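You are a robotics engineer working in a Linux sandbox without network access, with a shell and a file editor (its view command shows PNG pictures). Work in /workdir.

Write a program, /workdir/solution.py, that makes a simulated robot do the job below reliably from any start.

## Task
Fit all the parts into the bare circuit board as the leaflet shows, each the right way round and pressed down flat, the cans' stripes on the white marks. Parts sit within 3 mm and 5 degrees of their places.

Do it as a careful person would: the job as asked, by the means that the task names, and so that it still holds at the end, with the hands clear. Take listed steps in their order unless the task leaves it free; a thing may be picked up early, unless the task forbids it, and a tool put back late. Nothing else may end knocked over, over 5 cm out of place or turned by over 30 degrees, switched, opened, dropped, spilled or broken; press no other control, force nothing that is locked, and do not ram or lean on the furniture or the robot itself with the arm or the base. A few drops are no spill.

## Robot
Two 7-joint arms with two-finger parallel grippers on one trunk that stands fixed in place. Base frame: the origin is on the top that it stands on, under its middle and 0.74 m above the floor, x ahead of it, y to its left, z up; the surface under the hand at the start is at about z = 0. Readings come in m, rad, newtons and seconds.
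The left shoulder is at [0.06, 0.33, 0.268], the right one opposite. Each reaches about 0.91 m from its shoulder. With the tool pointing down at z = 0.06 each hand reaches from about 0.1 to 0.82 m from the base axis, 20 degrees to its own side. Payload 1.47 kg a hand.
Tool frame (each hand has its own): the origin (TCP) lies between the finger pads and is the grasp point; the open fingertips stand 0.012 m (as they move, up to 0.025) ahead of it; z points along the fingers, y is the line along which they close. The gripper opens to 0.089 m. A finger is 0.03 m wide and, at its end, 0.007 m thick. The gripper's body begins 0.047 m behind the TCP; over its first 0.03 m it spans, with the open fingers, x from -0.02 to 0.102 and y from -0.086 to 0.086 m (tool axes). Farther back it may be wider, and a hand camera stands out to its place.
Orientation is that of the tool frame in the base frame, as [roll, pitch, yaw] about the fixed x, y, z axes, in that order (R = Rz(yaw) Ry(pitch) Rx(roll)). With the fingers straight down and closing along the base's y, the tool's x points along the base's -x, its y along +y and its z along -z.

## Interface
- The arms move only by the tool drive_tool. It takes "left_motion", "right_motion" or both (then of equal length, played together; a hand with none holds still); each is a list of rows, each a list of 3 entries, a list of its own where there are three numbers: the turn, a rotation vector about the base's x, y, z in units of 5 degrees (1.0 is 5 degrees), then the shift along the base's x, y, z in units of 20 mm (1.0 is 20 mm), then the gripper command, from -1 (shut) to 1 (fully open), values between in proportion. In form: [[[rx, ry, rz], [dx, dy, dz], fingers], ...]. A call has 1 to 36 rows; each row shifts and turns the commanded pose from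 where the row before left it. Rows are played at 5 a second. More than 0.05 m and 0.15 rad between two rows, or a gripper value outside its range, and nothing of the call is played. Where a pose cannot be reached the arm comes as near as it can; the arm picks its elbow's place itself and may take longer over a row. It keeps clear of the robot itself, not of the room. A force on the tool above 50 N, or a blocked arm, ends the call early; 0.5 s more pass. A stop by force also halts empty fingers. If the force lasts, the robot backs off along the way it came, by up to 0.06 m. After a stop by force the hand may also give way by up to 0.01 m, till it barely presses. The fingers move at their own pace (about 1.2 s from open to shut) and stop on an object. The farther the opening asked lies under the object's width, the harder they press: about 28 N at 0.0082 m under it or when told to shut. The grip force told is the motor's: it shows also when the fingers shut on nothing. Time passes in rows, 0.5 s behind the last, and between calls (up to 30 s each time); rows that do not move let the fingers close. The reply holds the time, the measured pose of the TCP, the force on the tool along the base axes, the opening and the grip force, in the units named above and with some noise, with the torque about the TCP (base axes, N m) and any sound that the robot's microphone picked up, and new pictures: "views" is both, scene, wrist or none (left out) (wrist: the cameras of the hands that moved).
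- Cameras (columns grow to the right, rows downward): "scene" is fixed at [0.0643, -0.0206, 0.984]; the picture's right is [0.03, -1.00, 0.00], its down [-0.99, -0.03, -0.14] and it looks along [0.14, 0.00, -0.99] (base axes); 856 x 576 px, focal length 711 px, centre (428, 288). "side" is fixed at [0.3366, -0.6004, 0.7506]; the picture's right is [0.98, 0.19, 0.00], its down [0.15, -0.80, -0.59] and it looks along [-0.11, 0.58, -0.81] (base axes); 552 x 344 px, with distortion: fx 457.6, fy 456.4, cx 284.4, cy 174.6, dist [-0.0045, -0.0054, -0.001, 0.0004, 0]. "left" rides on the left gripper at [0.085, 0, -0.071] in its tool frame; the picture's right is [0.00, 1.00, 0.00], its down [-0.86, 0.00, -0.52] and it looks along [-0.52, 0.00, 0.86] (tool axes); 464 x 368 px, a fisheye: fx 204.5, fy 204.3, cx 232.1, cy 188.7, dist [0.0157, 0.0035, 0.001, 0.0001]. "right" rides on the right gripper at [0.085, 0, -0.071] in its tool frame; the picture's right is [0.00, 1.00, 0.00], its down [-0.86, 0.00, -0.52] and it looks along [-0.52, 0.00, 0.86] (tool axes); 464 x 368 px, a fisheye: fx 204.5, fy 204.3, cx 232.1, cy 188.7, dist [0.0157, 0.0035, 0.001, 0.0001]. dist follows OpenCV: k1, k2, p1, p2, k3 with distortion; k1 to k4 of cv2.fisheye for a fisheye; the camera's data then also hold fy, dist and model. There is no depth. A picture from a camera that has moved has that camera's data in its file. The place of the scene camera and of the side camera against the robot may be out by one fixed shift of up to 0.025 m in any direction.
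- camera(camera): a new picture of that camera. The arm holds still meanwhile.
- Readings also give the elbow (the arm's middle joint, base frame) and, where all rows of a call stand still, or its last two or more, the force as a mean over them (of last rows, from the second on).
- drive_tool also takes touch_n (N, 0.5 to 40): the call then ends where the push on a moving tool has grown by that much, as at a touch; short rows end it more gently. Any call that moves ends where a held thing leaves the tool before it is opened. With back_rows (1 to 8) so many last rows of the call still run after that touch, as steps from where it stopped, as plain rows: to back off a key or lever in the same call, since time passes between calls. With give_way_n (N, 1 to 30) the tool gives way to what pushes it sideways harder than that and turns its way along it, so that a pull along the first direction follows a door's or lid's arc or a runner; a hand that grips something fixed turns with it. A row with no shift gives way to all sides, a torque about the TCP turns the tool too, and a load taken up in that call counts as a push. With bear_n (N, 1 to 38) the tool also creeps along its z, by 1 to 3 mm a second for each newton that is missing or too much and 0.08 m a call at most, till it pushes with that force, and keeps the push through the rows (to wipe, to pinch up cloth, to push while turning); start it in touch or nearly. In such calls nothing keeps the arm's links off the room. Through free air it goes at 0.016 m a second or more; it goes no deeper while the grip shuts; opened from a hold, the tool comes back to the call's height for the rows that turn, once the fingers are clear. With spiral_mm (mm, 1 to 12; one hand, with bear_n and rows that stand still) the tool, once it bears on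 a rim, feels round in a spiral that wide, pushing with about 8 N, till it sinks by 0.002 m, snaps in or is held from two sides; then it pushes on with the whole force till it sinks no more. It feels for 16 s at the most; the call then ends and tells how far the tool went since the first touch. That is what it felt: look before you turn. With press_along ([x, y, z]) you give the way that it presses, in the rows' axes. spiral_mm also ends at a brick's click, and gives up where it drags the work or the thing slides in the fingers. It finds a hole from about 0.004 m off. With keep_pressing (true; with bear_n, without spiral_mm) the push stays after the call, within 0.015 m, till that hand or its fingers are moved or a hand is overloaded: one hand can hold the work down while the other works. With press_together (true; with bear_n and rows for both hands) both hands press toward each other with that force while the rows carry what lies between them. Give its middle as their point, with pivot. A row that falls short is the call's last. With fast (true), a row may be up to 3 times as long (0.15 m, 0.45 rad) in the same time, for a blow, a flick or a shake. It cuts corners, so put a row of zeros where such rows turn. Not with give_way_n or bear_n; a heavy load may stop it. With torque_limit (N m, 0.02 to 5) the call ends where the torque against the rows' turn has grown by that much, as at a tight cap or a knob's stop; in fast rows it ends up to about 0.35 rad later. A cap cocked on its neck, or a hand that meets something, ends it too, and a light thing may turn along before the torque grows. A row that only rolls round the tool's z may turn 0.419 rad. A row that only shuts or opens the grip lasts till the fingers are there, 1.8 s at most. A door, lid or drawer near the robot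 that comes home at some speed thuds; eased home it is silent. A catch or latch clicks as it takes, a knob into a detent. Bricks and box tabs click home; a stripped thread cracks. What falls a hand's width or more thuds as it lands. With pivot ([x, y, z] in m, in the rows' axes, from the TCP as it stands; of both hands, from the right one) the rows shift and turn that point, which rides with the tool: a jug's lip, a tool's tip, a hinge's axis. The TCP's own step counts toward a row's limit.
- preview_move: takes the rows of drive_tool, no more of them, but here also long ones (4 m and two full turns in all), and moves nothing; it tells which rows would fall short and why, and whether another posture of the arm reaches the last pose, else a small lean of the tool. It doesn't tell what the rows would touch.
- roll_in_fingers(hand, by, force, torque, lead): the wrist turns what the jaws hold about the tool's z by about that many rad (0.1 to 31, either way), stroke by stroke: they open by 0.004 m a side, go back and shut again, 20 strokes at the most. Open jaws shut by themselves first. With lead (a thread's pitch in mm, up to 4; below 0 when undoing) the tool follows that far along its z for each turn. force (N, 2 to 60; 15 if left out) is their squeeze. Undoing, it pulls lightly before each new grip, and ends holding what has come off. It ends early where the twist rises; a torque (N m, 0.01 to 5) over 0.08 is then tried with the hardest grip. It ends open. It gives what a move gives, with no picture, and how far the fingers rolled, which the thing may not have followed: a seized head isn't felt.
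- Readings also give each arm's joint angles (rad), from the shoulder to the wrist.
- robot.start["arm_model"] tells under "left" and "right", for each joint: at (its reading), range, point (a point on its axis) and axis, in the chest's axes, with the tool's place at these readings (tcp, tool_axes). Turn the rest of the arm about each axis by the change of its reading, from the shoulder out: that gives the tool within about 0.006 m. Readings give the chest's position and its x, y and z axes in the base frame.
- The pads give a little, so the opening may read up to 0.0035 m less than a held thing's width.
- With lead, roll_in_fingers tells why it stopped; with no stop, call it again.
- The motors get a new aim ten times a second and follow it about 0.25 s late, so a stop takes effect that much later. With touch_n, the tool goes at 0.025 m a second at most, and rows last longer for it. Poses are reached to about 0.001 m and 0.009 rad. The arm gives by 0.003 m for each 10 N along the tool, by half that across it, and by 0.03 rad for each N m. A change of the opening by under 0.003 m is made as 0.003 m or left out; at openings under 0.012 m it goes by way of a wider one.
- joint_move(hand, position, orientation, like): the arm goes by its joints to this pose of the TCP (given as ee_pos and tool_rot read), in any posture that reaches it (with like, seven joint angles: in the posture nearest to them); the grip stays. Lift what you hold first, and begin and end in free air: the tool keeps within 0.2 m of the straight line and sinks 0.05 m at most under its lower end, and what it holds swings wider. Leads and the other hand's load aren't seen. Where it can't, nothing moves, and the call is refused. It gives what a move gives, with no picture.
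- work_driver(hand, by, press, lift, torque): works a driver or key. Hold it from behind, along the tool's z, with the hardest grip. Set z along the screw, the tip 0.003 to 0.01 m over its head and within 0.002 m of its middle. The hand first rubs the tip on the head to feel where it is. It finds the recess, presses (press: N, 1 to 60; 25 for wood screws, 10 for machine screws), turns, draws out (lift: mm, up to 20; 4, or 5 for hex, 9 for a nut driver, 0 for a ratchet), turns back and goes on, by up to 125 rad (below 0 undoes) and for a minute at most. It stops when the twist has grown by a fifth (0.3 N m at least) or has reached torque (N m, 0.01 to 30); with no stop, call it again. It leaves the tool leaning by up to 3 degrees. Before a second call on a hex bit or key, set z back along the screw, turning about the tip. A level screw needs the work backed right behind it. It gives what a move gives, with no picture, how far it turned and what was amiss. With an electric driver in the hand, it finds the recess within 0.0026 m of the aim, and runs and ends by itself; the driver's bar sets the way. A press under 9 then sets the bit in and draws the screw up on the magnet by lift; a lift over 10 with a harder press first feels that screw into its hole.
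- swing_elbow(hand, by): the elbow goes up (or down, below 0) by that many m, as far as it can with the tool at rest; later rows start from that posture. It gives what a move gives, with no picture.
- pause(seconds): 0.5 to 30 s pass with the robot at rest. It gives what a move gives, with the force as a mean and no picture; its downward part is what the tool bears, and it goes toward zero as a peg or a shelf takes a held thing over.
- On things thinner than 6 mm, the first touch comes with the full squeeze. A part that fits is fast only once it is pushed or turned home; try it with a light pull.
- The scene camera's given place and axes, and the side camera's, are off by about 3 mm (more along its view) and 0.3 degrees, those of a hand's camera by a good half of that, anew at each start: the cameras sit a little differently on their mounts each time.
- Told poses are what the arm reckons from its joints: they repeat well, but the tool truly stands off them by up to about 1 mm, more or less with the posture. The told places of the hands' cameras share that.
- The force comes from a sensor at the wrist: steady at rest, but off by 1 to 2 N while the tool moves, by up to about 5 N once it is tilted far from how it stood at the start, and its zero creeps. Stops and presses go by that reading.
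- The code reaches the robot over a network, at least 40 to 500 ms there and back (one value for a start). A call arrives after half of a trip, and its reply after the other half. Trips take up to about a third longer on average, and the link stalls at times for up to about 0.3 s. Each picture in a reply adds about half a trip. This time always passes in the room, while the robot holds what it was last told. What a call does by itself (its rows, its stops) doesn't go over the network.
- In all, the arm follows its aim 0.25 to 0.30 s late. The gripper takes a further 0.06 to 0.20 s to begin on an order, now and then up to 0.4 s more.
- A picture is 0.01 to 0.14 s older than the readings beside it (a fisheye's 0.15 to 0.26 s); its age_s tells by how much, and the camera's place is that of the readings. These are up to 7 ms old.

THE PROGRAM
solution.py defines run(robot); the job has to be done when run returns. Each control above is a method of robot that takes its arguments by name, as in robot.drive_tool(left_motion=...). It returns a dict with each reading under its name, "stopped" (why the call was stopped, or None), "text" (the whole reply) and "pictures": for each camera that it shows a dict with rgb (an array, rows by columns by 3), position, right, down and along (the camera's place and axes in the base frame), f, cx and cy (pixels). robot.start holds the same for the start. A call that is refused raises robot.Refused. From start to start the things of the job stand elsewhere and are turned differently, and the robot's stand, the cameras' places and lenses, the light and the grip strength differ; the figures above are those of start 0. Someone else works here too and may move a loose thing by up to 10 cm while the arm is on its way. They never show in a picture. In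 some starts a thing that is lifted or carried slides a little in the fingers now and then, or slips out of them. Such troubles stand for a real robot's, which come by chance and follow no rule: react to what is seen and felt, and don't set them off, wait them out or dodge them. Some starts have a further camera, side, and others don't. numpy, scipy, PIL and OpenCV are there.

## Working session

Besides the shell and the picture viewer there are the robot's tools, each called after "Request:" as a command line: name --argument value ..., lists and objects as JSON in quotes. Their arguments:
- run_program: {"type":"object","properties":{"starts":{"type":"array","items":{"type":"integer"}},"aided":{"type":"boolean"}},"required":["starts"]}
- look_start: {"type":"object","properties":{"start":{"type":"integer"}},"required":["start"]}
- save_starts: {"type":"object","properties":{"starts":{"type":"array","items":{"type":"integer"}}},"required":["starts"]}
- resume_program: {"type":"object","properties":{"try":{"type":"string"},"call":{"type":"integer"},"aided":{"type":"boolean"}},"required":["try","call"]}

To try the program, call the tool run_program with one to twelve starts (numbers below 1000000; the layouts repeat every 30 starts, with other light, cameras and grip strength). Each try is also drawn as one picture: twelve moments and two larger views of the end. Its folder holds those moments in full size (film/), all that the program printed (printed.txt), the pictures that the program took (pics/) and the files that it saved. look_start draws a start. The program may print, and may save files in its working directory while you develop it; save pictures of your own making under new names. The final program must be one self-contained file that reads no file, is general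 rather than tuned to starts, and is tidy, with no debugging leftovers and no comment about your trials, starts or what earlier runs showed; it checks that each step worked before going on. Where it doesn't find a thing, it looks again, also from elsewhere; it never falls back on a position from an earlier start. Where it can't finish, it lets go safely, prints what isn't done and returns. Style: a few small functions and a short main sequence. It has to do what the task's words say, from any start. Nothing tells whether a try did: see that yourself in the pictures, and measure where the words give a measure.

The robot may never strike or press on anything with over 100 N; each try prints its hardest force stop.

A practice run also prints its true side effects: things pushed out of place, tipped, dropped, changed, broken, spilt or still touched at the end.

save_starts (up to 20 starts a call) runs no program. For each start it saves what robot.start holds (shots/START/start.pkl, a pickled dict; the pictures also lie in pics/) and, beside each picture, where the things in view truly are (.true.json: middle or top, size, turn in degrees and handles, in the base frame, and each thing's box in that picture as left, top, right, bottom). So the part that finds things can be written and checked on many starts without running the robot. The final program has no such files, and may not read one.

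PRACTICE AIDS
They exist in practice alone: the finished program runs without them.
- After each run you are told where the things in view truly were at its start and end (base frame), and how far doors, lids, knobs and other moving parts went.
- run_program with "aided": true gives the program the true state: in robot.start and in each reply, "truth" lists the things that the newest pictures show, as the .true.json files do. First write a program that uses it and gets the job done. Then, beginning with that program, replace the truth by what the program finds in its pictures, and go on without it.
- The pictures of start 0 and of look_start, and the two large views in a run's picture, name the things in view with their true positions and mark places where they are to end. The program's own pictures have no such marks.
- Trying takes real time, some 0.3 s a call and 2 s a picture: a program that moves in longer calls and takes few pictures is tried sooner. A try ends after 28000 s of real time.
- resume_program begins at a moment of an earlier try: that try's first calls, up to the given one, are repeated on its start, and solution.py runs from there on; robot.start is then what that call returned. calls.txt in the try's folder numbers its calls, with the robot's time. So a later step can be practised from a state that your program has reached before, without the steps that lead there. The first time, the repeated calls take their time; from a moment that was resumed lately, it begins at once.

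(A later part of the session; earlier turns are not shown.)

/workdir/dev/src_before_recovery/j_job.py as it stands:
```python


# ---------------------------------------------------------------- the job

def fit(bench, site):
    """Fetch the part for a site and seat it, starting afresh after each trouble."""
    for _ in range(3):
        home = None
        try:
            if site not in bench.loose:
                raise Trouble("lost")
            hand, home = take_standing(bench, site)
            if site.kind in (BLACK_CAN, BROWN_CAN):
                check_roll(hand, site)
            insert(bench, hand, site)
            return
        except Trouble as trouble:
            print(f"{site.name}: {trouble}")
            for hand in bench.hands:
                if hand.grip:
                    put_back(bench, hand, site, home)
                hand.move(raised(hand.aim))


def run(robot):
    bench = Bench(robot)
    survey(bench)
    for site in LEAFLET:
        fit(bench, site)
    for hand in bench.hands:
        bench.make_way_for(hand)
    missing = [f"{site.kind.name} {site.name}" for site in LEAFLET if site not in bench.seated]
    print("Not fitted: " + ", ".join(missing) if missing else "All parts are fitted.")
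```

```bash
cd /workdir && cat src/f_bench.py src/g_grip.py
```

```text
# ---------------------------------------------------------------- the bench

LOOKOUTS = [(0.27, 0.20, 0), (0.33, 0.31, 10), (0.26, 0.33, 50), (0.32, 0.14, 0)]  # x, y and yaw of the left hand
STROKE = 4.5 * MM  # how much wider than a part the fingers open in a tight place


class Bench:
    """The two hands and what they know: the mats, the parts that stand in them by the site each is meant for,
    the holes that each stood in, the seated parts, where the hands have gone for a grip, and where a part that
    has fallen was left."""

    def __init__(self, robot):
        self.hands = [Hand(robot, "right", -1), Hand(robot, "left", 1)]
        self.mats, self.loose, self.homes, self.seated, self.tried = [], {}, {}, [], []
        self.left_at, self.clear_to = None, 0

    def other(self, hand):
        return self.hands[hand is self.hands[0]]

    def make_way_for(self, hand):
        self.other(hand).park()

    def parts(self, hand):
        return ([(grown(site.kind.hull, 2 * MM), frame) for site, frame in self.loose.items()]
                + [(site.kind.hull, hand.board @ seat(site)) for site in self.seated])

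    def ground(self, hand):
        return [(box(None, 2000, 2000, (-30, 0)), pose())] + self.mats + [(solid, hand.board) for solid in HOLDER]

    def leaflet(self, hand):
        """The room where the leaflet leans: behind the mats, the board and every place where a part has lain."""
        edge = max(carried(frame, solid.corners)[:, 0].max() for solid, frame in self.ground(hand)[1:])
        return box(None, (0, 300), 1000, (-100, 320)), pose(max(edge + 0.03, self.clear_to) * X, turn(Y, 30))

    def obstacles(self, hand):
        return [*self.parts(hand), *self.ground(hand), self.leaflet(hand)]

    def known(self, hand):
        """What stands out of the ground and could be taken for a part that is sought."""
        return self.parts(hand) + [(solid, hand.board) for solid in HOLDER[1:]]


def calibrate(hand):
    """Find the board, then fit its pose and the camera's mount to views of it from many sides."""
    for x, y in ((0.30, 0), (0.30, 0.1), (0.30, -0.1), (0.24, 0)):
        hand.travel(pointing_down([x, y, 0.15]))
        views = [hand.look()]
        board = find_board(views[0], hand.mount)
        if board is not None:
            break
    else:
        raise Trouble("the board was not found")
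    for x, y, yaw, pitch in ((0.035, 0, 0, 25), (0.035, 0, 0, -20), (0.02, 0.07, 0, 0), (0.02, -0.07, 0, 0),
                             (0.01, 0, 90, 0), (0, 0, 180, 0)):
        hand.move(pointing_down(board[:3, 3] + [x, y, 0.075], yaw * hand.side, pitch))
        views.append(hand.look())
    hand.board, hand.mount, count = fit_board(views, board, hand.mount, (6 * MM, 3 * MM, 1 * MM), 1)
    if count < 50:
        raise Trouble("the board's pads did not show well enough")


def look_round(bench, hand, lookouts):
    bench.make_way_for(hand)
    hand.asked, views = WIDEST, []
    for x, y, yaw in lookouts:
        tool = pointing_down([x, y * hand.side, HUB[2]], yaw * hand.side)
        if hand.can_reach(tool):
            with contextlib.suppress(Astray):
                hand.travel(tool)
            views.append(hand.look())
    return views


def take_stock(bench, sites, views):
    """Find the mats, and the parts for some sites that stand in them, the larger ones first."""
    bench.mats, bench.loose = find_mats(views) or bench.mats, {}
    for site in sorted(sites, key=lambda site: -site.kind.size.prod()):
        frame = find_standing(site.kind, views, bench.mats, bench.hands[1].board) if bench.mats else None
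        if frame is not None:
            bench.loose[site] = frame
            views = [view.without([(site.kind.hull, frame)]) for view in views]


def survey(bench):
    """Calibrate both hands and find the parts."""
    views = []
    for hand in bench.hands:
        bench.make_way_for(hand)
        hand.asked = WIDEST
        calibrate(hand)
        views += look_round(bench, hand, LOOKOUTS)
    take_stock(bench, LEAFLET, views)


# ---------------------------------------------------------------- gripping

Option = namedtuple("Option", "cost hand grip tools")
WRIST = [box(None, (-20, 110), 172, (-100, -47)), box(None, (-50, 110), 172, (-200, -100)), box(None, 200, 200, (-370, -200))]


def grip_at(kind, place, axes):
    """The grip with the fingertips at a place on a part and the tool's axes so, centred on what the pads meet."""
    tips = pose(place, axes)
    solids = [carried(inverse(tips), solid.corners) for solid in kind.whole]
    met = [y for corners in solids for y in corners[:, 1]
           if (corners.min(0) < [13 * MM, 1, -0.5 * MM]).all() and corners[:, 0].max() > -13 * MM] or [0]
    width = max(met) - min(met)
    return Grip(kind, inverse(tips @ pose([0, min(met) + width / 2, -fingertip(width)])), width)


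def upright_grips(kind, lowest):
    """Grips from a part's top, each with a cost. The best is low, closes on its sides and sees its front, which
    matters most on a part that can roll; but some parts would keel over between fingers on their sides."""
    keels = kind in (HEAT_SINK, BUZZER)
    costs = {90: 0.6, 270: 0.6, 0: 0, 180: 0} if keels else {90: 0, 270: 0.05, 0: 0.15, 180: 0.15}
    return [(cost * (1 + 5 * kind.rolls) + 15 * (tip - lowest), grip_at(kind, tip * Z, turn(Z, angle) @ DOWN))
            for angle, cost in costs.items()
            for tip in lowest + np.array([0, 2, 4]) * MM if tip == lowest or tip < kind.high[2] - 7 * MM]


def clearance(tool, width, obstacles, stroke=STROKE):
    """The least gap between the obstacles and a hand that closes on a part of some width, or opens from it."""
    points = []
    for solid in fingers(width, stroke) + WRIST:
        low, high = solid.corners.min(0), solid.corners.max(0)
        step = max(2.5 * MM, (high - low).min() / 8)
        ticks = [np.linspace(*ends, int((ends[1] - ends[0]) / step) + 2) for ends in zip(low, high)]
        points.append(np.stack(np.meshgrid(*ticks), -1).reshape(-1, 3))
    near = [thing for thing in obstacles if gaps(carried(tool, [0 * Z, -0.2 * Z]), [thing]).min() < 0.15]
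    return gaps(carried(tool, np.vstack(points)), near).min() if near else np.inf


def tightness(gap):
    """The cost of a gap between a hand and other things; an overlap costs most."""
    return 0.05 * max(1.5 - gap / MM, 0) + 0.5 * max(-gap / MM, 0)


def grip_options(bench, hands, grips, places):
    """Each hand with each grip, priced for holding the part at all of some places, each a pose as a hand sees it."""
    options = []
    for hand in hands:
        obstacles = bench.obstacles(hand)
        for cost, grip in grips:
            tools = [place(hand) @ inverse(grip.held) for place in places]
            if grip.width > 3 * MM and max(tool[2, 2] for tool in tools) < -0.45:
                cost += max(map(hand.strain, tools)) + 0.01 * (hand.aim[2, 3] > 0.25)
                cost += sum(tightness(clearance(tool, grip.width, obstacles)) for tool in tools)
                options.append(Option(cost, hand, grip, tools))
    return options


def choose(bench, options):
    """The cheapest of some options that its hand can reach; one like those tried before costs more."""
    def price(option):
        tool = option.tools[0]
        return option.cost + 0.25 * sum(np.linalg.norm((tool - old)[:3, 3]) < 5 * MM and degrees_between(tool, old) < 15
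                                        for old in bench.tried)

    for option in sorted(options, key=price)[:24]:
        if option.cost < 4:
            bench.make_way_for(option.hand)
            if all(map(option.hand.can_reach, option.tools)):
                bench.tried.append(option.tools[0])
                return option
    raise Trouble("no grip is in reach")


def hovering(tool):
    return backed(tool, max(0.09 - tool[2, 3], 0.03) / -tool[2, 2])


def pick_up(bench, hand, frame, grip):
    tool = frame @ inverse(grip.held)
    roomy = clearance(tool, grip.width, bench.obstacles(hand), 3 * STROKE) > 0
    hand.open(grip.width + STROKE * (1 + 2 * roomy))
    hand.travel(hovering(tool))
    body, tips = carried(frame, grip.kind.hull.corners), carried(tool, fingertip(grip.width) * Z)
    floor = ground_under(body.mean(0), bench.ground(hand))
    flat = frame[2, 2] < 0.9 and body[:, 2].max() < floor + 11 * MM and tips[2] < floor + 2.5 * MM
    hand.close_on(frame, grip, flat)
    hand.move(backed(hand.aim, 12 * MM), pace=6 * MM)


def let_go(hand):
    hand.open(min(max(hand.opening, 0) + STROKE, WIDEST))
    hand.drive([backed(hand.aim, 0.02)], pace=10 * MM)
    hand.drive([raised(hand.aim)])


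def take_standing(bench, site):
    """Look closely at a part in its mat and pick it up; the hand that holds it is returned."""
    kind, seen = site.kind, bench.loose.pop(site)
    places = [lambda hand: seen, lambda hand: hand.board @ seat(site)]
    options = grip_options(bench, bench.hands, upright_grips(kind, kind.tip), places)
    bench.loose[site] = seen
    _, hand, grip, tools = choose(bench, options)
    hand.asked = WIDEST
    hand.travel(hovering(tools[0]))
    del bench.loose[site]
    frame = confirm_standing(kind, seen, hand.look().without(bench.parts(hand)), hand.board)
    if frame is None or degrees_between(seen, frame) > 30:
        take_stock(bench, list(bench.loose), [view for hand in bench.hands for view in look_round(bench, hand, LOOKOUTS)])
        raise Trouble("the part does not stand as it did")
    bench.homes[site] = frame
    pick_up(bench, hand, frame, grip)
    return hand
```

```bash
cd /workdir && cat src/h_insert.py
```

```text
# ---------------------------------------------------------------- inserting

FIRMEST = 39  # newtons


def press(hand, goal, unloaded, hardest, deepest):
    """Push down toward a pose in short steps that lean against the arm's give, until the part snaps home,
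    the force passes a limit or the tool gets too deep."""
    inward = unit(SHOULDERS[hand.side] - goal[:2, 3])
    while not hand.snapped and hand.aim[2, 3] > goal[2, 3] - 0.04:
        force, miss = hand.force - unloaded, (goal - hand.tool)[:3, 3]
        if np.linalg.norm(force) > hardest or miss[2] > deepest:
            return
        step = np.r_[0.6 * miss[:2], -2.3 * MM, 0, 0, 0]
        if force[2] > 2:
            step += np.r_[(0.12 * force[:2] + 0.46 * inward) * MM, 0, 0.7 * turn_between(hand.tool, goal)]
        if hand.drive([nudged(hand.aim, step)])["stopped"]:
            return


def caught(hand, unloaded):
    """Whether the held part's pins are in holes: a part that only stands on them slides aside when nudged."""
    start = hand.tool
    light = pose(np.r_[start[:2, 3], hand.aim[2, 3] + 0.3 * MM * max((hand.force - unloaded)[2] - 2, 0)], hand.aim[:3, :3])
    hand.drive([light, light, light @ pose(5 * MM * Y)])
    moved, resistance = (inverse(start) @ hand.tool)[1, 3], (unloaded - hand.force) @ start[:3, 1]
    hand.drive([light])
    return resistance > 0.5 + 1.3 * moved / MM


def approach(hand, goal):
    """Bring the held part down until its pins are a little over their holes, even if it has slid in the fingers.
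    The force on the free hand is returned."""
    hand.travel(pose(0.03 * Z) @ goal)
    unloaded = hand.force
    if hand.drive([pose(14 * MM * Z) @ goal], pace=3 * MM, touch_n=5)["stopped"]:
        hand.drive([pose(7 * MM * Z) @ hand.tool])
    return unloaded


def deepest(hand):
    """How far under its goal the hand may get, as the part slides in it, before the fingertips land."""
    return np.clip(carried(inverse(hand.grip.held), fingertip(hand.grip.width) * Z)[2] - 2.5 * MM, 0, 3 * MM)


def catches(hand, aims):
    """Try the held part's pins in their holes, each time where those are likeliest after all misses so far.
    Each aim is a pose of the tool and its odds. Whenever the pins catch, the pose and the free force are yielded."""
    shifts = level_grid(0, 4 * MM, 0.25 * MM)
    odds = np.multiply.outer([weight for _, weight in aims], (1 + ((shifts / MM) ** 2).sum(-1) / 2) ** -2.5)
    for attempt in range(25 + 5 * len(aims)):
        number, *cell = np.unravel_index(gaussian_filter(odds, (0, 2, 2)).argmax(), odds.shape)
        goal = pose(shifts[tuple(cell)]) @ aims[number][0]
        if attempt == 0 or degrees_between(hand.aim, goal) > 60:
            unloaded = approach(hand, goal)
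        else:
            hand.move(pose((hand.aim - goal)[2, 3] * Z) @ goal)
        hand.snapped = False
        press(hand, goal, unloaded, 6, deepest(hand))
        tried = (hand.tool - aims[number][0])[:3, 3]
        away, sank = np.linalg.norm((shifts - tried)[..., :2], axis=-1) / MM, tried[2] < 0.3 * PIN
        if hand.snapped or sank or caught(hand, unloaded):
            yield pose(np.r_[hand.tool[:2, 3], goal[2, 3]], goal[:3, :3]), unloaded
            odds[number] *= 0.05 + 0.5 * np.exp(-(away / 1.8) ** 2)
        odds[number] *= 1 - 0.8 * np.exp(-(away / 0.8) ** 4)
        hand.drive([pose(7 * MM * Z) @ hand.tool], pace=5 * MM)
        if sank and attempt > 1:
            raise Trouble("no pins were felt under the part")
    raise Trouble("the pins did not find their holes")


def aims_at(bench, hand, place, turns):
    """The tool's poses that put the held part at a place, turned by each of some angles, with the odds of each;
    only those within reach, and with room for the fingers where a part has rolled in them."""
    tools = {angle: place @ pose(axes=turn(Z, angle)) @ inverse(hand.grip.held) for angle in turns}
    return [(tool, turns[angle]) for angle, tool in tools.items()
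            if (not hand.grip.kind.rolls or clearance(tool, hand.grip.width, bench.obstacles(hand), 0) > -0.5 * MM)
            and (angle != 180 or hand.can_reach(tool))]


def push_home(hand, site):
    """Press on the top of a part whose pins are in their holes, with the shut fingers.
    Tell whether it snapped home or is as low as if it had."""
    top = hand.board @ seat(site) @ pose(site.kind.high[2] * Z)
    goal = backed(pose(top[:3, 3], hand.aim[:3, :3]), fingertip(0))
    hand.open(0)
    hand.travel(backed(goal, 2 * PIN))
    hand.snapped = False
    press(hand, goal, hand.force, FIRMEST, 4 * MM)
    height = hand.tool[2, 3] - goal[2, 3]
    hand.drive([raised(hand.aim)])
    return hand.snapped or -3.5 * MM < height < 0


def put_back(bench, hand, site):
    """Stand the held can in its holes in the mat again, to be gripped anew."""
    aims = site in bench.homes and aims_at(bench, hand, bench.homes[site], {0: 1, -8: 0.1, 8: 0.1})
    if aims:
        next(catches(hand, aims))
        bench.loose[site] = bench.homes[site]
        let_go(hand)


def check_roll(hand, site):
    """Over the site, see by its stripe how far a can has rolled in the fingers; False if the stripe can't show."""
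    if site.kind not in STRIPED or hand.grip.held[0, 1] > -0.9:
        return False
    hand.travel(pose(0.03 * Z) @ hand.board @ seat(site) @ inverse(hand.grip.held))
    view = hand.look()
    frame = roll_of_can(site.kind, hand.tool @ hand.grip.held, view)
    roll = np.degrees(turn_between(hand.grip.held, inverse(hand.tool) @ frame)[2])
    hand.grip = hand.grip._replace(held=pose(axes=turn(Z, roll)) @ hand.grip.held)
    return True


def likely_turns(hand, site, fallen):
    """The angles by which the held part may be turned from what is thought, with their odds."""
    if check_roll(hand, site):
        return {0: 1, -8: 0.05, 8: 0.05}
    if site.kind is BUZZER and fallen:
        return {angle: 1 / (1 + abs(angle) / 12) for angle in range(-84, 96, 12)}
    if site.kind.rolls:
        return {0: 1, -12: 0.08, 12: 0.08, -24: 0.06, 24: 0.06}
    return {0: 1, 180: 0.5} if fallen and site.kind in KEYED else {0: 1}


def sinks(hand, goal, unloaded, firmness):
    """Press the held part on and tell whether its pins went in. One that only seemed caught, or is the wrong way
    round, doesn't begin to sink under a moderate force, and is pressed no harder."""
    sunk = max(hand.tool[2, 3] - 0.8 * MM, goal[2, 3] + 3 * MM)
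    press(hand, goal, unloaded, firmness, deepest(hand))
    if hand.tool[2, 3] < sunk:
        press(hand, goal, unloaded, FIRMEST, deepest(hand))
    return hand.snapped or (hand.tool[2, 3] < sunk and caught(hand, unloaded))


def insert(bench, hand, site, fallen):
    """Seat the held part and let go of it."""
    aims = aims_at(bench, hand, hand.board @ seat(site), likely_turns(hand, site, fallen))
    if not any(odds == 1 for _, odds in aims):
        put_back(bench, hand, site)
        raise Trouble("the fingers have no room with the part as it sits in them")
    for count, (goal, unloaded) in enumerate(catches(hand, aims)):
        if sinks(hand, goal, unloaded, (15 if site.kind in (BUZZER, BLACK_CAN) else 21) + min(2 * count, 8)):
            break
    hand.drive([hand.tool], pace=4 * MM)
    let_go(hand)
    if not hand.snapped:
        push_home(hand, site)
    if not hand.snapped:
        raise Trouble("the part was not heard to go home")
```

```bash
cd /workdir && cat src/i_fallen.py src/j_job.py
```

```text
# ---------------------------------------------------------------- a part that has fallen

MEETING = np.array([0.28, 0, 0.17])  # where one hand gives a part to the other
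FINGER_EDGE = 15 * MM
Sighting = namedtuple("Sighting", "hand frame clearness")
FAR_LOOKOUTS = [(0.30, 0.04, 0), (0.20, 0.04, 90), (0.16, 0.10, 90), (0.36, 0.46, 50), (0.24, 0.53, 90)]


def ring_of_looks(bench, hand, spot):
    """Poses of a hand, clear of all things, from which its camera sees a spot from all sides."""
    places = [np.array([spot[0] - back, spot[1], max(0.09, spot[2] + 0.05)]) for back in (0, 0.03, 0.06, 0.09)]
    tools, obstacles = [], bench.obstacles(hand)
    for heading in np.linspace(*EASY, 6):
        tools += [tool for tool in (hand.headed(place, heading) for place in places)
                  if clearance(tool, WIDEST, obstacles, 0) > 0][:1]
    return tools


def inspect(bench, kind, spot):
    """Look at a spot from all sides for a part that lies there, and is neither afloat nor sunk into something."""
    rings = {hand: ring_of_looks(bench, hand, spot) for hand in bench.hands}
    for hand in sorted(rings, key=lambda hand: sum(map(hand.strain, rings[hand]))):
        bench.make_way_for(hand)
        hand.asked, views = WIDEST, []
        for tool in filter(hand.can_reach, rings[hand]):
            with contextlib.suppress(Astray):
                hand.travel(tool)
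                views.append(hand.look().without(bench.known(hand)))
        if len(views) > 2:
            frame, clearness = confirm_lying(kind, spot, views, bench.ground(hand))
            points, materials, _ = kind.looks
            gap = gaps(carried(frame, points[materials >= 0][::20]), bench.parts(hand) + bench.ground(hand)).min()
            return Sighting(hand, frame, clearness if -PIN < gap < 1.5 * PIN else 0)
    return Sighting(None, None, 0)


def ever_wider_views(bench):
    """Views in which a part may show: around where a hand was last, and then of the whole bench."""
    hand = min(bench.hands, key=lambda hand: np.linalg.norm(hand.tool[:3, 3] - HUB))
    x, y = np.clip(hand.tool[:2, 3], [0.22, -0.3], [0.3, 0.3])
    yield look_round(bench, hand, [(x, y * hand.side, yaw) for yaw in (0, 90, 180)])
    yield [view for hand in bench.hands for view in look_round(bench, hand, LOOKOUTS + FAR_LOOKOUTS)]


def sightings(bench, kind):
    """What shows at the likeliest spots for a part, one after the other."""
    any_hand, tried = bench.hands[0], [] if bench.left_at is None else [bench.left_at]
    for spot in tried:
        yield inspect(bench, kind, spot)
    for views in ever_wider_views(bench):
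        views = [view.without(bench.known(any_hand)) for view in views]
        spots = [spot for spot in find_lying(kind, views, bench.ground(any_hand), any_hand.board)
                 if all(np.linalg.norm((spot - old)[:2]) > 15 * MM for old in tried)]
        for spot in spots[:3]:
            tried.append(spot)
            yield inspect(bench, kind, spot)


def search(bench, kind):
    """Find a part wherever it lies; on a ground of its own colour it shows faintly, which has to do if nothing
    better turns up. The hand that saw it and the part's pose are returned."""
    best = Sighting(None, None, 0.2)
    for sighting in sightings(bench, kind):
        best = max(best, sighting, key=lambda sighting: sighting.clearness)
        if best.clearness > 0.45:
            break
    if best.frame is None:
        raise Trouble("the part was not found")
    bench.left_at = carried(best.frame, kind.middle)
    bench.clear_to = max(bench.clear_to, carried(best.frame, kind.hull.corners)[:, 0].max() + 5 * MM)
    return best.hand, best.frame


def closing_axes(kind, frame):
    """The directions in a part's frame along which the fingers can close on its sides."""
    level = np.cross(frame[2, :3], Z)
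    axes = [unit(level)] if kind.rolls and np.linalg.norm(level) > 0.3 else [X, Y]
    return axes + [-axis for axis in axes]


def deep_grips(kind, place, across, ahead):
    """Grips in line with a place on a part that close across and point ahead, with costs; the deeper the better."""
    depths, axes = (kind.hull.corners - place) @ ahead, np.column_stack([np.cross(across, ahead), across, ahead])
    for cost, share in ((0, 0.85), (0.15, 0.65), (0.4 + kind.rolls, 0.45)):
        yield cost, grip_at(kind, place + (depths.min() + min(share * np.ptp(depths), 0.035 * share)) * ahead, axes)


def top_grips(kind, frame):
    """Grips with which a part can be inserted."""
    return [(10 * abs(shift) + cost, grip_at(kind, tip * Z + shift * np.cross(across, -Z),
                                             np.column_stack([np.cross(across, -Z), across, -Z])))
            for across in closing_axes(kind, frame) for shift in np.array([0, -5, 5, -10, 10]) * MM
            for cost, tip in ((0, kind.tip), (0.1, max(kind.tip, 0.5 * kind.size[2])))]


def side_grips(kind, frame):
    """Grips that leave the upper half of a part free for the other hand."""
    grips = []
    for across in closing_axes(kind, frame):
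        widths = np.abs((kind.hull.corners - kind.middle) @ across)
        waist = kind.hull.corners[widths > widths.max() - 0.6 * MM, 2].min()
        share = np.clip(waist + 6 * MM * (waist > 0.3 * kind.size[2]), 0.45 * kind.size[2], 0.65 * kind.size[2])
        place = np.r_[kind.middle[:2], share - FINGER_EDGE]
        grips += [(0.3 + cost, grip) for cost, grip in deep_grips(kind, place, across, np.cross(-Z, across))]
    return grips


def any_grips(kind, frame):
    """Grips that only serve to lift a part out of where it lies: on its sides, or, as in a gap on the bench,
    square to the robot however the part is turned. A leaning grip helps to lay an upright part on its side."""
    grips, down = [], -frame[2, :3]
    own = [(0.3 * abs(axis[2]), axis, lean) for axis in closing_axes(kind, frame) + [Z, -Z] for lean in (0, -25, 25)]
    square = [(0.8, side * axis, 0) for axis in frame[:2, :3] for side in (1, -1)]
    for (extra, across, lean), shift in itertools.product(own + square, np.arange(-12, 13, 3) * MM):
        if abs(across @ down) < 0.8:
            ahead = turn(across, lean) @ unit(down - (down @ across) * across)
            grips += [(1 + extra + cost + 20 * abs(shift) + abs(lean) / 250 + 2 * max(abs(ahead[2]) - 0.9, 0), grip)
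                      for cost, grip in deep_grips(kind, kind.middle + shift * np.cross(across, ahead), across, ahead)]
    return grips


def lay_down(bench, hand):
    """Lay the held part on its side, in the most open place on the mats or, unless it is green, the board."""
    bench.make_way_for(hand)
    (kind, held, width), obstacles = hand.grip, bench.obstacles(hand)
    spots = np.vstack([carried(frame, level_grid(0, 60 * MM, 30 * MM)).reshape(-1, 3) for _, frame in bench.mats]
                      + [carried(hand.board, np.outer([-0.04, 0, 0.04], X))] * ("green" not in kind.materials))
    crowding = np.maximum(0.07 - gaps(spots + 10 * MM * Z, [*bench.parts(hand), bench.leaflet(hand)]), 0)
    corners = np.vstack([carried(held, solid.corners) for solid in kind.whole]
                        + [solid.corners for solid in fingers(width)])
    options = []
    for number in np.argsort(crowding + 0.05 * np.linalg.norm(spots - HUB, axis=1))[:10]:
        for yaw, pitch in itertools.product(range(0, 360, 90), (0, 20, 40, 60)):
            axes = pointing_down(HUB, yaw, pitch)[:3, :3]
            foot = np.r_[(axes @ carried(held, kind.middle))[:2], (corners @ axes[2]).min()]
            tool = pose(spots[number] - foot, axes)
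            cost = 20 * crowding[number] + abs(tool[2, :3] @ held[:3, 2]) + pitch / 300 + hand.strain(tool)
            cost += tightness(clearance(pose(3 * MM * Z) @ tool, width, obstacles))
            options.append(Option(cost, hand, hand.grip, [tool]))
    tool = choose(bench, options).tools[0]
    hand.travel(pose(0.02 * Z) @ tool)
    hand.drive([pose(-2 * MM * Z) @ tool], pace=2.5 * MM, touch_n=5)
    bench.left_at = carried(tool @ held, kind.middle)
    let_go(hand)


def hand_over(bench, giver, site):
    """Show a part that is held by its sides to the other hand, which takes it by its top and is returned."""
    kind, taker = site.kind, bench.other(giver)
    giver.travel(pose(MEETING, turn(X, -45 * giver.side)) @ pointing_down([0, 0, 0], 270 * giver.side))
    frame = giver.tool @ giver.grip.held
    tip = max(kind.tip, carried(inverse(giver.grip.held), -FINGER_EDGE * X)[2] + 1.5 * MM)
    over = pose(carried(frame, (kind.high[2] + 0.03) * Z), turn(X, -45 * taker.side))
    try:
        taker.asked, views = WIDEST, []
        taker.travel(backed(over @ pose(axes=DOWN), 0.12))
        for yaw in range(0, 360, 90):
            taker.roll_to(over @ pointing_down([0, 0, 0], yaw * taker.side))
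            views.append(taker.look())
        frame = confirm_held(kind, frame, giver.tool[:3, 2], views)
        places = [lambda hand: frame, lambda hand: hand.board @ seat(site)]
        _, _, grip, tools = min(grip_options(bench, [taker], upright_grips(kind, tip), places), key=lambda way: way.cost)
        taker.roll_to(backed(tools[0], kind.high[2] - tip + 20 * MM))
        taker.open(grip.width + 2 * STROKE)
        taker.close_on(frame, grip)
        giver.open(min(giver.opening + 3 * STROKE, WIDEST))
    finally:
        for hand in (taker, giver):
            hand.drive([backed(hand.aim, 0.03)], pace=10 * MM)
        for hand in (taker, giver):
            hand.drive([backed(hand.aim, 0.12)])
    giver.park()
    return taker


def take_lying(bench, site, seer, seen):
    """Pick up a part that lies anyhow; the hand that then holds it by its top is returned."""
    kind = site.kind
    places = [lambda hand: hand.board @ inverse(seer.board) @ seen, lambda hand: hand.board @ seat(site)]
    from_top = grip_options(bench, bench.hands, top_grips(kind, seen), places)
    from_side = grip_options(bench, bench.hands, side_grips(kind, seen), places[:1])
    anyhow = grip_options(bench, bench.hands, any_grips(kind, seen), places[:1])
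    best = choose(bench, from_top + from_side + anyhow)
    pick_up(bench, best.hand, places[0](best.hand), best.grip)
    bench.left_at = None
    if any(best is option for option in anyhow):
        raise Trouble("the part has to be laid in the open first")
    return best.hand if any(best is option for option in from_top) else hand_over(bench, best.hand, site)


# ---------------------------------------------------------------- the job

def free_hands(bench):
    """Draw both hands back, and lay down a part that one of them still holds."""
    for hand in bench.hands:
        if not hand.grip and hand.tool[2, 3] < HUB[2] - 0.01:
            hand.drive([raised(hand.aim)])
    for hand in bench.hands:
        if hand.grip:
            lay_down(bench, hand)


def clear_away(bench):
    """Let go safely of what is still held, and park both hands."""
    for hand in sorted(bench.hands, key=lambda hand: bool(hand.grip)):
        if hand.grip:
            hand.drive([pose(-hand.aim[2, 3] * Z) @ hand.aim], pace=3 * MM, touch_n=5)
            let_go(hand)
        hand.park()


def fit(bench, site):
    """Fetch a site's part from its mat, or from wherever it has got to, and seat it."""
    if site in bench.loose:
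        insert(bench, take_standing(bench, site), site, fallen=False)
    else:
        hand, frame = search(bench, site.kind)
        place = hand.board @ seat(site)
        in_place = np.linalg.norm((frame - place)[:3, 3]) < 3 * MM and degrees_between(frame, place) < 8
        if not (in_place and push_home(hand, site)):
            insert(bench, take_lying(bench, site, hand, frame), site, fallen=True)
    bench.seated.append(site)


def persist(bench, title, tries, step, *arguments):
    """Do a step, afresh after each trouble, and tell whether it was done."""
    for attempt in range(tries):
        try:
            free_hands(bench)
            if attempt % 3 == 2:
                clear_away(bench)
            step(bench, *arguments)
            return True
        except (Trouble, ValueError, bench.hands[0].robot.Refused) as trouble:
            print(f"{title}: {trouble}")
    return False


def run(robot):
    bench = Bench(robot)
    if persist(bench, "survey", 3, survey):
        for site in LEAFLET:
            bench.left_at = None
            persist(bench, f"{site.kind.name} {site.name}", 15, fit, site)
    persist(bench, "clearing away", 2, clear_away)
    missing = [f"{site.kind.name} {site.name}" for site in LEAFLET if site not in bench.seated]
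    print("Not fitted: " + ", ".join(missing) if missing else "All parts are fitted.")
```

```bash
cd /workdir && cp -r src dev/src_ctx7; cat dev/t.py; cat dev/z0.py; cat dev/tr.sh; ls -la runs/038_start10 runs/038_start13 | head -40
```

```text
import pickle,sys,glob,time
for f in sorted(glob.glob('/workdir/src/[a-y]_*.py')): exec(compile(open(f).read(),f,'exec'))
np.set_printoptions(precision=2,suppress=True,linewidth=200)
SRC=dict(K1=(.198,-.223),BZ=(.198,.163),T2=(.198,.225),J1=(.198,.287),C5=(.198,-.285),C6=(.198,-.347),F1=(.26,.225),F2=(.26,.287),C1=(.26,.163),C2=(.322,.225),C3=(.322,.287),U1=(.26,-.223),Q1=(.322,-.232),Q2=(.322,-.338),C4=(.26,-.347),L1=(.26,-.291),T1=(.322,.16))
SITE={s.name:s for s in LEAFLET}
def pics(run): return [r for r in pickle.load(open('/workdir/runs/%s/log.pkl'%run,'rb')) if r.get('tag') and r.get('pictures')]
g=lambda r:list(r['pictures'].values())[0]
def tool(r,arm): return pose(r[arm+'_ee_pos'],Rotation.from_euler('xyz',r[arm+'_tool_rot']).as_matrix())
def sheet(ims,cols,f):
    n=max(i.shape[0] for i in ims);m=max(i.shape[1] for i in ims);rows=-(-len(ims)//cols);M=np.zeros((rows*n,cols*m,3),np.uint8)
    for k,i in enumerate(ims): M[k//cols*n:k//cols*n+i.shape[0],k%cols*m:k%cols*m+i.shape[1]]=i
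    cv2.imwrite(f,M[...,::-1])
def overlay(kind,frame,view,n=300,others=(),margin=0.004,text=None,gamma=0.75):
    mid=carried(frame,kind.middle);ahead=unit(mid-view.place);a=unit(np.cross(ahead,view.axes[:,1]));b=np.cross(ahead,a)
    t=np.linspace(-1,1,n)*(kind.radius+margin);P=mid+np.dstack(np.meshgrid(t,t))@np.array([a,b])
    im=(255*(np.clip(view.sample(P),0,255)/255)**gamma).astype(np.uint8);rays=unit(P-view.place)
    for sol,fr,col in [(kind.whole,frame,(0,255,255))]+[(s,f,(255,0,255)) for s,f in others]:
        f=cast(sol,fr,view.place,rays)[0].reshape(n,n);e=np.zeros((n,n),bool);e[1:]|=f[1:]!=f[:-1];e[:,1:]|=f[:,1:]!=f[:,:-1]
        im[e]=(0.45*im[e]+0.55*np.array(col)).astype(np.uint8)
    if text: im=np.ascontiguousarray(im);cv2.putText(im,text,(3,14),0,0.45,(255,255,0),1)
    return im
import os
CAL=pickle.load(open('/workdir/dev/cal.pkl','rb')) if os.path.exists('/workdir/dev/cal.pkl') else {}
def home(k): return pose([*SRC[k],MAT_TOP],turn(Z,-90))
def wire(view,things,scale=2,gamma=0.7):
    im=np.ascontiguousarray(cv2.resize((255*(view.rgb/255)**gamma).astype(np.uint8),None,fx=scale,fy=scale,interpolation=cv2.INTER_CUBIC))
    for s,F in things:
        C=s.corners;on=np.abs(C@s.normals.T-s.offsets)<2e-5
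        for i in range(len(C)):
            for j in range(i):
                if (on[i]&on[j]).sum()>=2:
                    p=view.pixels(carried(F,np.linspace(C[i],C[j],12)));cv2.polylines(im,[((p+.5)*scale*16-8).astype(np.int32)],False,(255,255,0),1,cv2.LINE_AA,4)
    return im
def evid(kind,frame,view,n=110):
    mid=carried(frame,kind.middle);view=view.weighed(kind,mid);ahead=unit(mid-view.place);a=unit(np.cross(ahead,view.axes[:,1]));b=np.cross(ahead,a)
    t=np.linspace(-1,1,n)*(kind.radius+.004);P=mid+np.dstack(np.meshgrid(t,t))@np.array([a,b])
    im=np.clip(view.sample(P),0,255).astype(np.uint8);f=cast(kind.body,frame,view.place,unit(P-view.place))[0].reshape(n,n)
    mats=np.array([kind.materials.index(s.material) for s in kind.body]);r,c=view.cells(P)
    E=np.where(f>=0,view.evidence[mats[f//6],r,c],view.evidence[mats].max(0)[r,c])*view.open[r,c]
    e=np.repeat(np.clip((E+2)*64,0,255).astype(np.uint8)[...,None],3,2)
    m=np.zeros((n,n),bool);m[1:]|=f[1:]//6!=f[:-1]//6;m[:,1:]|=f[:,1:]//6!=f[:,:-1]//6;e[m]=(255,0,0)
    return np.vstack([im[::-1,::-1],e[::-1,::-1]])
NOM=pose([.085,0,-.071],Rotation.from_matrix(np.array([[0,1,0],[-.856,0,-.517],[-.517,0,.856]]).T).as_matrix())
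def view_of(r,mount=None):
    return View(g(r),r['tool'],r['mount'] if mount is None else mount).without([(s,r['tool']) for s in fingers(max(r['opening'],0))])
def recal(run):
    L=pics(run);out={}
    for arm in('left','right'):
        V=[view_of(r,NOM) for r in L if r['arm']==arm and r['tag'][1]=='calibrate']
        out[arm]=fit_board(V,pose([.245,-.03,.0196],turn(Z,-90)),NOM,(6*MM,3*MM,1*MM),1)
    for r in L: r['board'],r['mount']=out[r['arm']][:2]
    return L,out
def dsc(F,ref): return '%s%s'%(((F[:3,3]-ref[:3,3])*1000).round(1),np.degrees(turn_between(ref,F)).round(1))
TRUE_BOARD=pose([.245,-.03,.02],turn(Z,-90))
def crop(kind,F,v,n=230,edges=True,margin=.003):
    mid=carried(F,kind.middle);a=unit(mid-v.place);b=unit(np.cross(a,Z));c=np.cross(a,b)
    t=np.linspace(-1,1,n)*(kind.radius+margin);P=mid+np.dstack(np.meshgrid(t,t))@np.array([b,c])
    im=np.ascontiguousarray((255*(np.clip(v.sample(P),0,255)/255)**.7).astype(np.uint8))
    if edges:
        f=cast(kind.whole,F,v.place,unit(P-v.place))[0].reshape(n,n);e=np.zeros((n,n),bool);e[1:]|=f[1:]!=f[:-1];e[:,1:]|=f[:,1:]!=f[:,:-1]
        im[e]=(0.6*im[e]+0.4*np.array((0,255,255))).astype(np.uint8)
    return im
def cropat(p,v,r=0.022,n=220):
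    a=unit(p-v.place);b=unit(np.cross(a,Z));c=np.cross(a,b)
    t=np.linspace(-1,1,n)*r;P=p+np.dstack(np.meshgrid(t,t))@np.array([b,c])
    return np.ascontiguousarray((255*(np.clip(v.sample(P),0,255)/255)**.7).astype(np.uint8))
def grouped(run): return [(k,list(v)) for k,v in itertools.groupby(pics(run),key=lambda r:r['tag'])]
class FakeRobot:
    def __init__(s): s.start=pickle.load(open('/workdir/shots/6/start.pkl','rb'))
def bench_of(r):
    b=Bench(FakeRobot())
    for h in b.hands: h.board=r['board']
    b.mats=[(box(None,*(s/MM),(-14,0)),f) for s,f in r['mats']];b.loose={SITE[k]:f for k,f in r['loose'].items()};b.seated=[SITE[k] for k in r['seated']]
    return b
TRUTH_NAME=dict(K='relay',B='buzzer',J='terminal',F='fuse',U='card',Q='sink',L='inductor',T2='small trans',T1='large',C1='black can',C2='black can',C3='black can',C4='brown',C5='film',C6='film')
def truth_of(r,name):
    key=TRUTH_NAME.get(name) or TRUTH_NAME[name[0]]
    c=[t for t in r['truth'] or [] if key in t['name']]
    return min(c,key=lambda t:np.linalg.norm(t['centre'][:2]-r['tool'][:2,3])) if c else None


# ================= dev tracing
import pickle,sys,time,traceback
np.set_printoptions(precision=1,suppress=True,linewidth=200)
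LOG=[];OUT=open('trace.txt','w');STATE=dict(t=0,truth=[],site=None);SHORT=[]
def P(*a): print('[%4.0f]'%STATE['t'],*a,file=OUT,flush=True)
def desc(F,ref=None):
    ref=pose(axes=turn(Z,-90)) if ref is None else ref
    return '%s%s'%((F[:3,3]-ref[:3,3])*1000,np.degrees(turn_between(ref,F)))
def wrap(name,after=None,before=None,owner=None):
    f=getattr(owner,name) if owner else globals()[name]
    def w(*a,**k):
        if before: before(*a,**k)
        r=f(*a,**k)
        if after: after(r,*a,**k)
        return r
    if owner: setattr(owner,name,w)
    else: globals()[name]=w
class Spy:
    def __init__(s,robot): s.r=robot;s.start=robot.start;s.Refused=robot.Refused;s.n=0
    def __getattr__(s,name):
        f=getattr(s.r,name)
        def call(**k):
            s.n+=1
            try: r=f(**k)
            except s.Refused as e: P('REFUSED',name,e);raise
            STATE['t']=r.get('time',STATE['t']);STATE['reply']=r
            if r.get('truth'): STATE['truth']=r['truth']
            if r.get('stopped'): P('STOPPED',s.n,r['stopped'][:150])
            for l in r['text'].split('\n'):
                if l.startswith('heard') and 'snap' not in l: P(l[:100])
            if name=='preview_move' and 'every row is in reach' not in r['text']: P('PREVIEW',r['text'][:300].replace('\n',' '))
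            return r
        return call
def _look(view,hand):
    c=sys._getframe(2).f_code.co_name;c=sys._getframe(3).f_code.co_name if c=='<listcomp>' else c;r=STATE['reply']
    LOG.append(dict(tag=(STATE['site'],c),arm=hand.name,pictures=r['pictures'],truth=r.get('truth'),tool=view.tool,opening=hand.opening,mount=hand.mount,board=hand.board,grip=hand.grip and tuple(hand.grip)[1:],time=STATE['t'],n=hand.robot.n,
        loose={s.name:f for s,f in STATE['bench'].loose.items()},seated=[s.name for s in STATE['bench'].seated],mats=[(s.corners.max(0)[:2]*2,f) for s,f in STATE['bench'].mats]))
wrap('look',_look,owner=Hand)
wrap('__init__',lambda r,b,robot:STATE.update(bench=b),owner=Bench)
wrap('calibrate',lambda r,h:P('cal',h.name,desc(h.board),h.mount[:3,3]*1000))
def _fit(b,title,*a): STATE['site']=title.split()[-1];STATE['tries']=0;STATE['notes']=[];P('=====',title,'call',b.hands[0].robot.n)
def _fitted(r,b,title,*a):
    if STATE['tries']>1 or STATE['notes'] or not r: SHORT.append('%s:%d%s'%(STATE['site'],STATE['tries'],','.join(STATE['notes'])))
wrap('persist',_fitted,_fit)
wrap('choose',lambda r,b,o:P('choose',r.hand.name,[(round(float(x.cost),2),x.hand.name[0],round(x.hand.heading(x.tools[0])),round(x.grip.width*1000))+(('*',) if x is r else ()) for x in sorted(o,key=lambda o:o[0])[:3]],round(r.cost,2)))
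def near_truth(p,d=0.02): return [(t['name'][:12],t['yaw'],t.get('tilt'),np.round(np.array(t['centre'])*1000).tolist()) for t in STATE['truth'] if np.linalg.norm(np.array(t['centre'])-p)<d]
wrap('confirm_standing',lambda r,k,seen,v,b:P('confirm',desc(seen),'->',r is not None and desc(r)))
wrap('close_on',lambda r,h,f,g,flat=0:P('closed %.1f %.1f'%(g.width*1000,h.opening*1000),(h.grip.held-g.held)[:3,3]*1000,h.force,flat and 'flat' or ''),lambda *a:STATE.update(path=[]),owner=Hand)
wrap('open',lambda r,h,w:w==0 and sys._getframe(2).f_code.co_name=='close_on' and STATE.update(shut=[(p*1000,f) for p,f in STATE['path'][-2:]]+[round(h.opening*1000,1)]),owner=Hand)
wrap('roll_of_can',lambda r,k,f,v:P('roll',desc(r,f),near_truth(r[:3,3],.025)))
wrap('find_lying',lambda r,k,v,g,l:P('spots',[np.round(s*1000).tolist() for s in r]))
wrap('confirm_lying',lambda r,k,s,v,g:P('lying',len(v),'%.2f'%r[1],(carried(r[0],k.middle)*1000,'z',r[0][:3,2]*100,'x',r[0][:3,0]*100),near_truth(s,.03)))
wrap('confirm_held',lambda r,k,f,a,v:P('held',desc(inverse(f)@r,pose()),near_truth(r[:3,3],.03)))
wrap('lay_down',lambda r,b,h:P('laid',h.tool[:3,3]*1000))
def _caught(r,h,un): P('  caught' if r else '  free',((STATE['path'][0][0]-STATE['p0'])@h.tool[:3,:3])*1000,(STATE['path'][0][1]-un)@h.tool[:3,:3])
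wrap('caught',_caught,lambda h,un:STATE.update(path=[],p0=h.tool[:3,3]))
def _press(r,h,goal,un,hard,deep):
    STATE['tries']+=hard<10;T=h.board@seat([s for s in LEAFLET if s.name==STATE['site']][0])
    if h.grip: at=desc(h.tool@h.grip.held,T)
    else: at='top';STATE['notes'].append('top')
    P(' press',hard,'SNAP'*h.snapped,at,' '.join('%.1f/%.0f'%((p-goal[:3,3])[2]*1000,f[2]-un[2]) for p,f in STATE['path']))
wrap('press',_press,lambda *a,**k:STATE.update(path=[]))
wrap('read',lambda r,h,reply:STATE.setdefault('path',[]).append((h.tool[:3,3],h.force)),owner=Hand)
wrap('drive',None,lambda h,g,*a,**k:STATE.update(goal=g[-1]),owner=Hand)
wrap('swing_to',lambda r,h,t,j:j is not PARKED and (P('swung',h.name,h.joints),STATE.get('notes',[]).append('swing')),owner=Hand)
def _trouble(s,*a):
    Exception.__init__(s,*a);P('TROUBLE',*a,STATE.get('shut') if 'close on' in a[0] else '',[(desc(h.tool,STATE['goal']),STATE['goal'][:3,3]*1000,round(h.heading(STATE['goal'])),h.joints,[l for l in STATE['reply']['text'].split('\n') if not l.startswith(('left_','right_','chest','time'))]) for h in STATE['bench'].hands if 'sent' in a[0] and h.name in a[0]],[f.name for f in traceback.extract_stack()[-8:-1] if f.name not in('w','run','<module>','_run_code')])
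Trouble.__init__=_trouble
_run=run
def run(robot):
    spy=Spy(robot);t0=time.process_time()
    try: _run(spy)
    finally:
        b=STATE['bench'];last={}
        for t in robot.camera(camera='scene').get('truth') or []:
            for s in b.seated:
                if np.linalg.norm(carried(b.hands[0].board@seat(s),s.kind.middle)-t['centre'])<.009: last[s.name]=t.get('tilt')
        print('tilts',len(last),{k:v for k,v in last.items() if v and v>1})
        pickle.dump(LOG,open('log.pkl','wb'));print(' '.join(SHORT),'cpu %.0f'%(time.process_time()-t0))
#!/bin/sh
# brief trace
grep -v -e ' press ' -e '  caught' -e '  free' -e PREVIEW -e 'cal ' -e 'forced drop' "$@" | cut -c1-420 | sed "s/array//g; s/  */ /g; s/'_drop_travel', //g; s/'persist', //g; s/'_run', //g"
runs/038_start10:
total 315892
drwxr-xr-x   4 agent agent      4096 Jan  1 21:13 .
drwxr-xr-x 102 agent agent      4096 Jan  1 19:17 ..
-rw-r--r--   1 agent agent     76635 Jan  1  1970 calls.txt
drwxr-xr-x   2 agent agent      4096 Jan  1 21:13 film
-rw-r--r--   1 agent agent   1485095 Jan  1  1970 film.png
-rw-r--r--   1 agent agent 321727165 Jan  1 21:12 log.pkl
drwxr-xr-x   2 agent agent     40960 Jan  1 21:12 pics
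-rw-r--r--   1 agent agent       659 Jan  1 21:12 printed.txt
-rw-r--r--   1 agent agent     84933 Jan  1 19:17 solution.py
-rw-r--r--   1 agent agent     23358 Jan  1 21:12 trace.txt

runs/038_start13:
total 278608
drwxr-xr-x   4 agent agent      4096 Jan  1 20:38 .
drwxr-xr-x 102 agent agent      4096 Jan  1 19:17 ..
-rw-r--r--   1 agent agent     70091 Jan  1  1970 calls.txt
drwxr-xr-x   2 agent agent      4096 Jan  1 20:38 film
-rw-r--r--   1 agent agent   1465039 Jan  1  1970 film.png
-rw-r--r--   1 agent agent 283570829 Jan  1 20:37 log.pkl
drwxr-xr-x   2 agent agent     36864 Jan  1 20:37 pics
-rw-r--r--   1 agent agent       714 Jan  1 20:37 printed.txt
-rw-r--r--   1 agent agent     84933 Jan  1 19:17 solution.py
-rw-r--r--   1 agent agent     28706 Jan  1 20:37 trace.txt
```

```bash
cd /workdir && grep -n "U1" runs/038_start10/trace.txt | head -20; wc runs/038_start10/trace.txt; cat dev/v28.py; cat dev/zres.py; cat dev/zdrop.py
```

```text
109:[ 806] ===== U1 call 511
  274  3996 23358 runs/038_start10/trace.txt
exec(open('/workdir/dev/t.py').read())
runs=sys.argv[1].split(',');only=sys.argv[2:]
ims=[];OUT={}
for run in runs:
  for gi,((name,caller),rs) in enumerate(grouped(run)):
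    if caller!='inspect' or len(rs)<3 or (only and name not in only): continue
    b=bench_of(rs[0]);h=b.hands[0];kind=SITE[name].kind;spot=np.r_[np.mean([r['tool'][:2,3] for r in rs],0),0];spot[2]=ground_under(spot,b.ground(h))+kind.size.min()/2
    views=[view_of(r).without(b.known(h)) for r in rs];t=time.time();F,C=confirm_lying(kind,spot,views,b.ground(h));F=F if C>.2 else None;T=truth_of(rs[-1],name)
    print(run,gi,name,T and (T['centre'],T['yaw'],T['tilt']),'%.0fs'%(time.time()-t),F is not None and (carried(F,kind.middle)*1000,F[:3,2],F[:3,0]))
    if F is not None:
        OUT[run,gi]=F;ims+=[crop(kind,F,v,150,margin=.007) for v in views[::2][:3]];ims+=[ims[-1]*0]*(-len(ims)%3)
sheet(ims,9,'v/a.png')
old=pickle.load(open('dev/lying.pkl','rb')) if os.path.exists('dev/lying.pkl') else {};old.update(OUT);pickle.dump(old,open('dev/lying.pkl','wb'))
# dev only: resume from a logged moment (TRY, CALL, NAMES)
def resumed(robot):
    L=[r for r in pickle.load(open('/workdir/runs/%s/log.pkl'%TRY,'rb')) if r['n']<=CALL and r['board'] is not None]
    rec={a:[r for r in L if r['arm']==a][-1] for a in('left','right')};last=L[-1];S={s.name:s for s in LEAFLET}
    robot.start=dict(robot.start,pictures={a:rec[a]['pictures'][a] for a in rec});b=Bench(robot)
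    for h in b.hands: h.board,h.mount=rec[h.name]['board'],rec[h.name]['mount']
    b.mats=[(box(None,*(s/MM+GROW),(-14,0)),f) for s,f in last['mats']];b.loose={S[k]:f for k,f in last['loose'].items()};b.seated=[S[k] for k in last['seated']]
    return b,S
def _run(robot):
    b,S=resumed(robot)
    for n in NAMES.split():
        b.left_at=globals().pop('AT',None);b.left_at=b.left_at and np.array(b.left_at)*MM
        persist(b,n,TRIES,fit,S[n])
# dev only: let chosen parts go in mid-carry
_travel=Hand.travel;DONE=set();RNG=None
def _drop_travel(self,goal):
    global RNG
    if RNG is None: RNG=np.random.default_rng(SEED+int(abs(self.robot.start['left_ee_pos'][0])*1e4))
    if self.grip and STATE['site'] in DROP and STATE['site'] not in DONE:
        DONE.add(STATE['site']);rows=self.rows(self.route(goal)[:-1],40*MM,8);k=int(RNG.integers(min(3,len(rows)-2),len(rows)-1))
        rows=[[a,b,c if i<k else (self.opening+.008)/WIDEST*2-1] for i,(a,b,c) in enumerate(rows)][:k+3]
        for i in range(0,len(rows),36): self.read(self.robot.drive_tool(**{self.name+'_motion':rows[i:i+36]}))
        self.aim=self.tool;self.grip=None;P('DROPPED at',self.tool[:3,3]*1000);STATE['notes'].append('drop')
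        raise Trouble('forced drop')
    return _travel(self,goal)
Hand.travel=_drop_travel
def _look_only(b,s):
    if s in b.loose: insert(b,take_standing(b,s),s,False)
    h,f=search(b,s.kind);b.loose[s]=f
def _run(robot):
    global DROP
    DROP=PLAN[round(robot.start['left_ee_pos'][0]*1e4)].split()
    b=Bench(robot);persist(b,'survey',1,survey)
    for s in LEAFLET:
        b.left_at=None
        if s.name in DROP or ALL: persist(b,s.name,TRIES,_look_only if LOOK else fit,s)
    if ALL: persist(b,'clear',2,clear_away)
```

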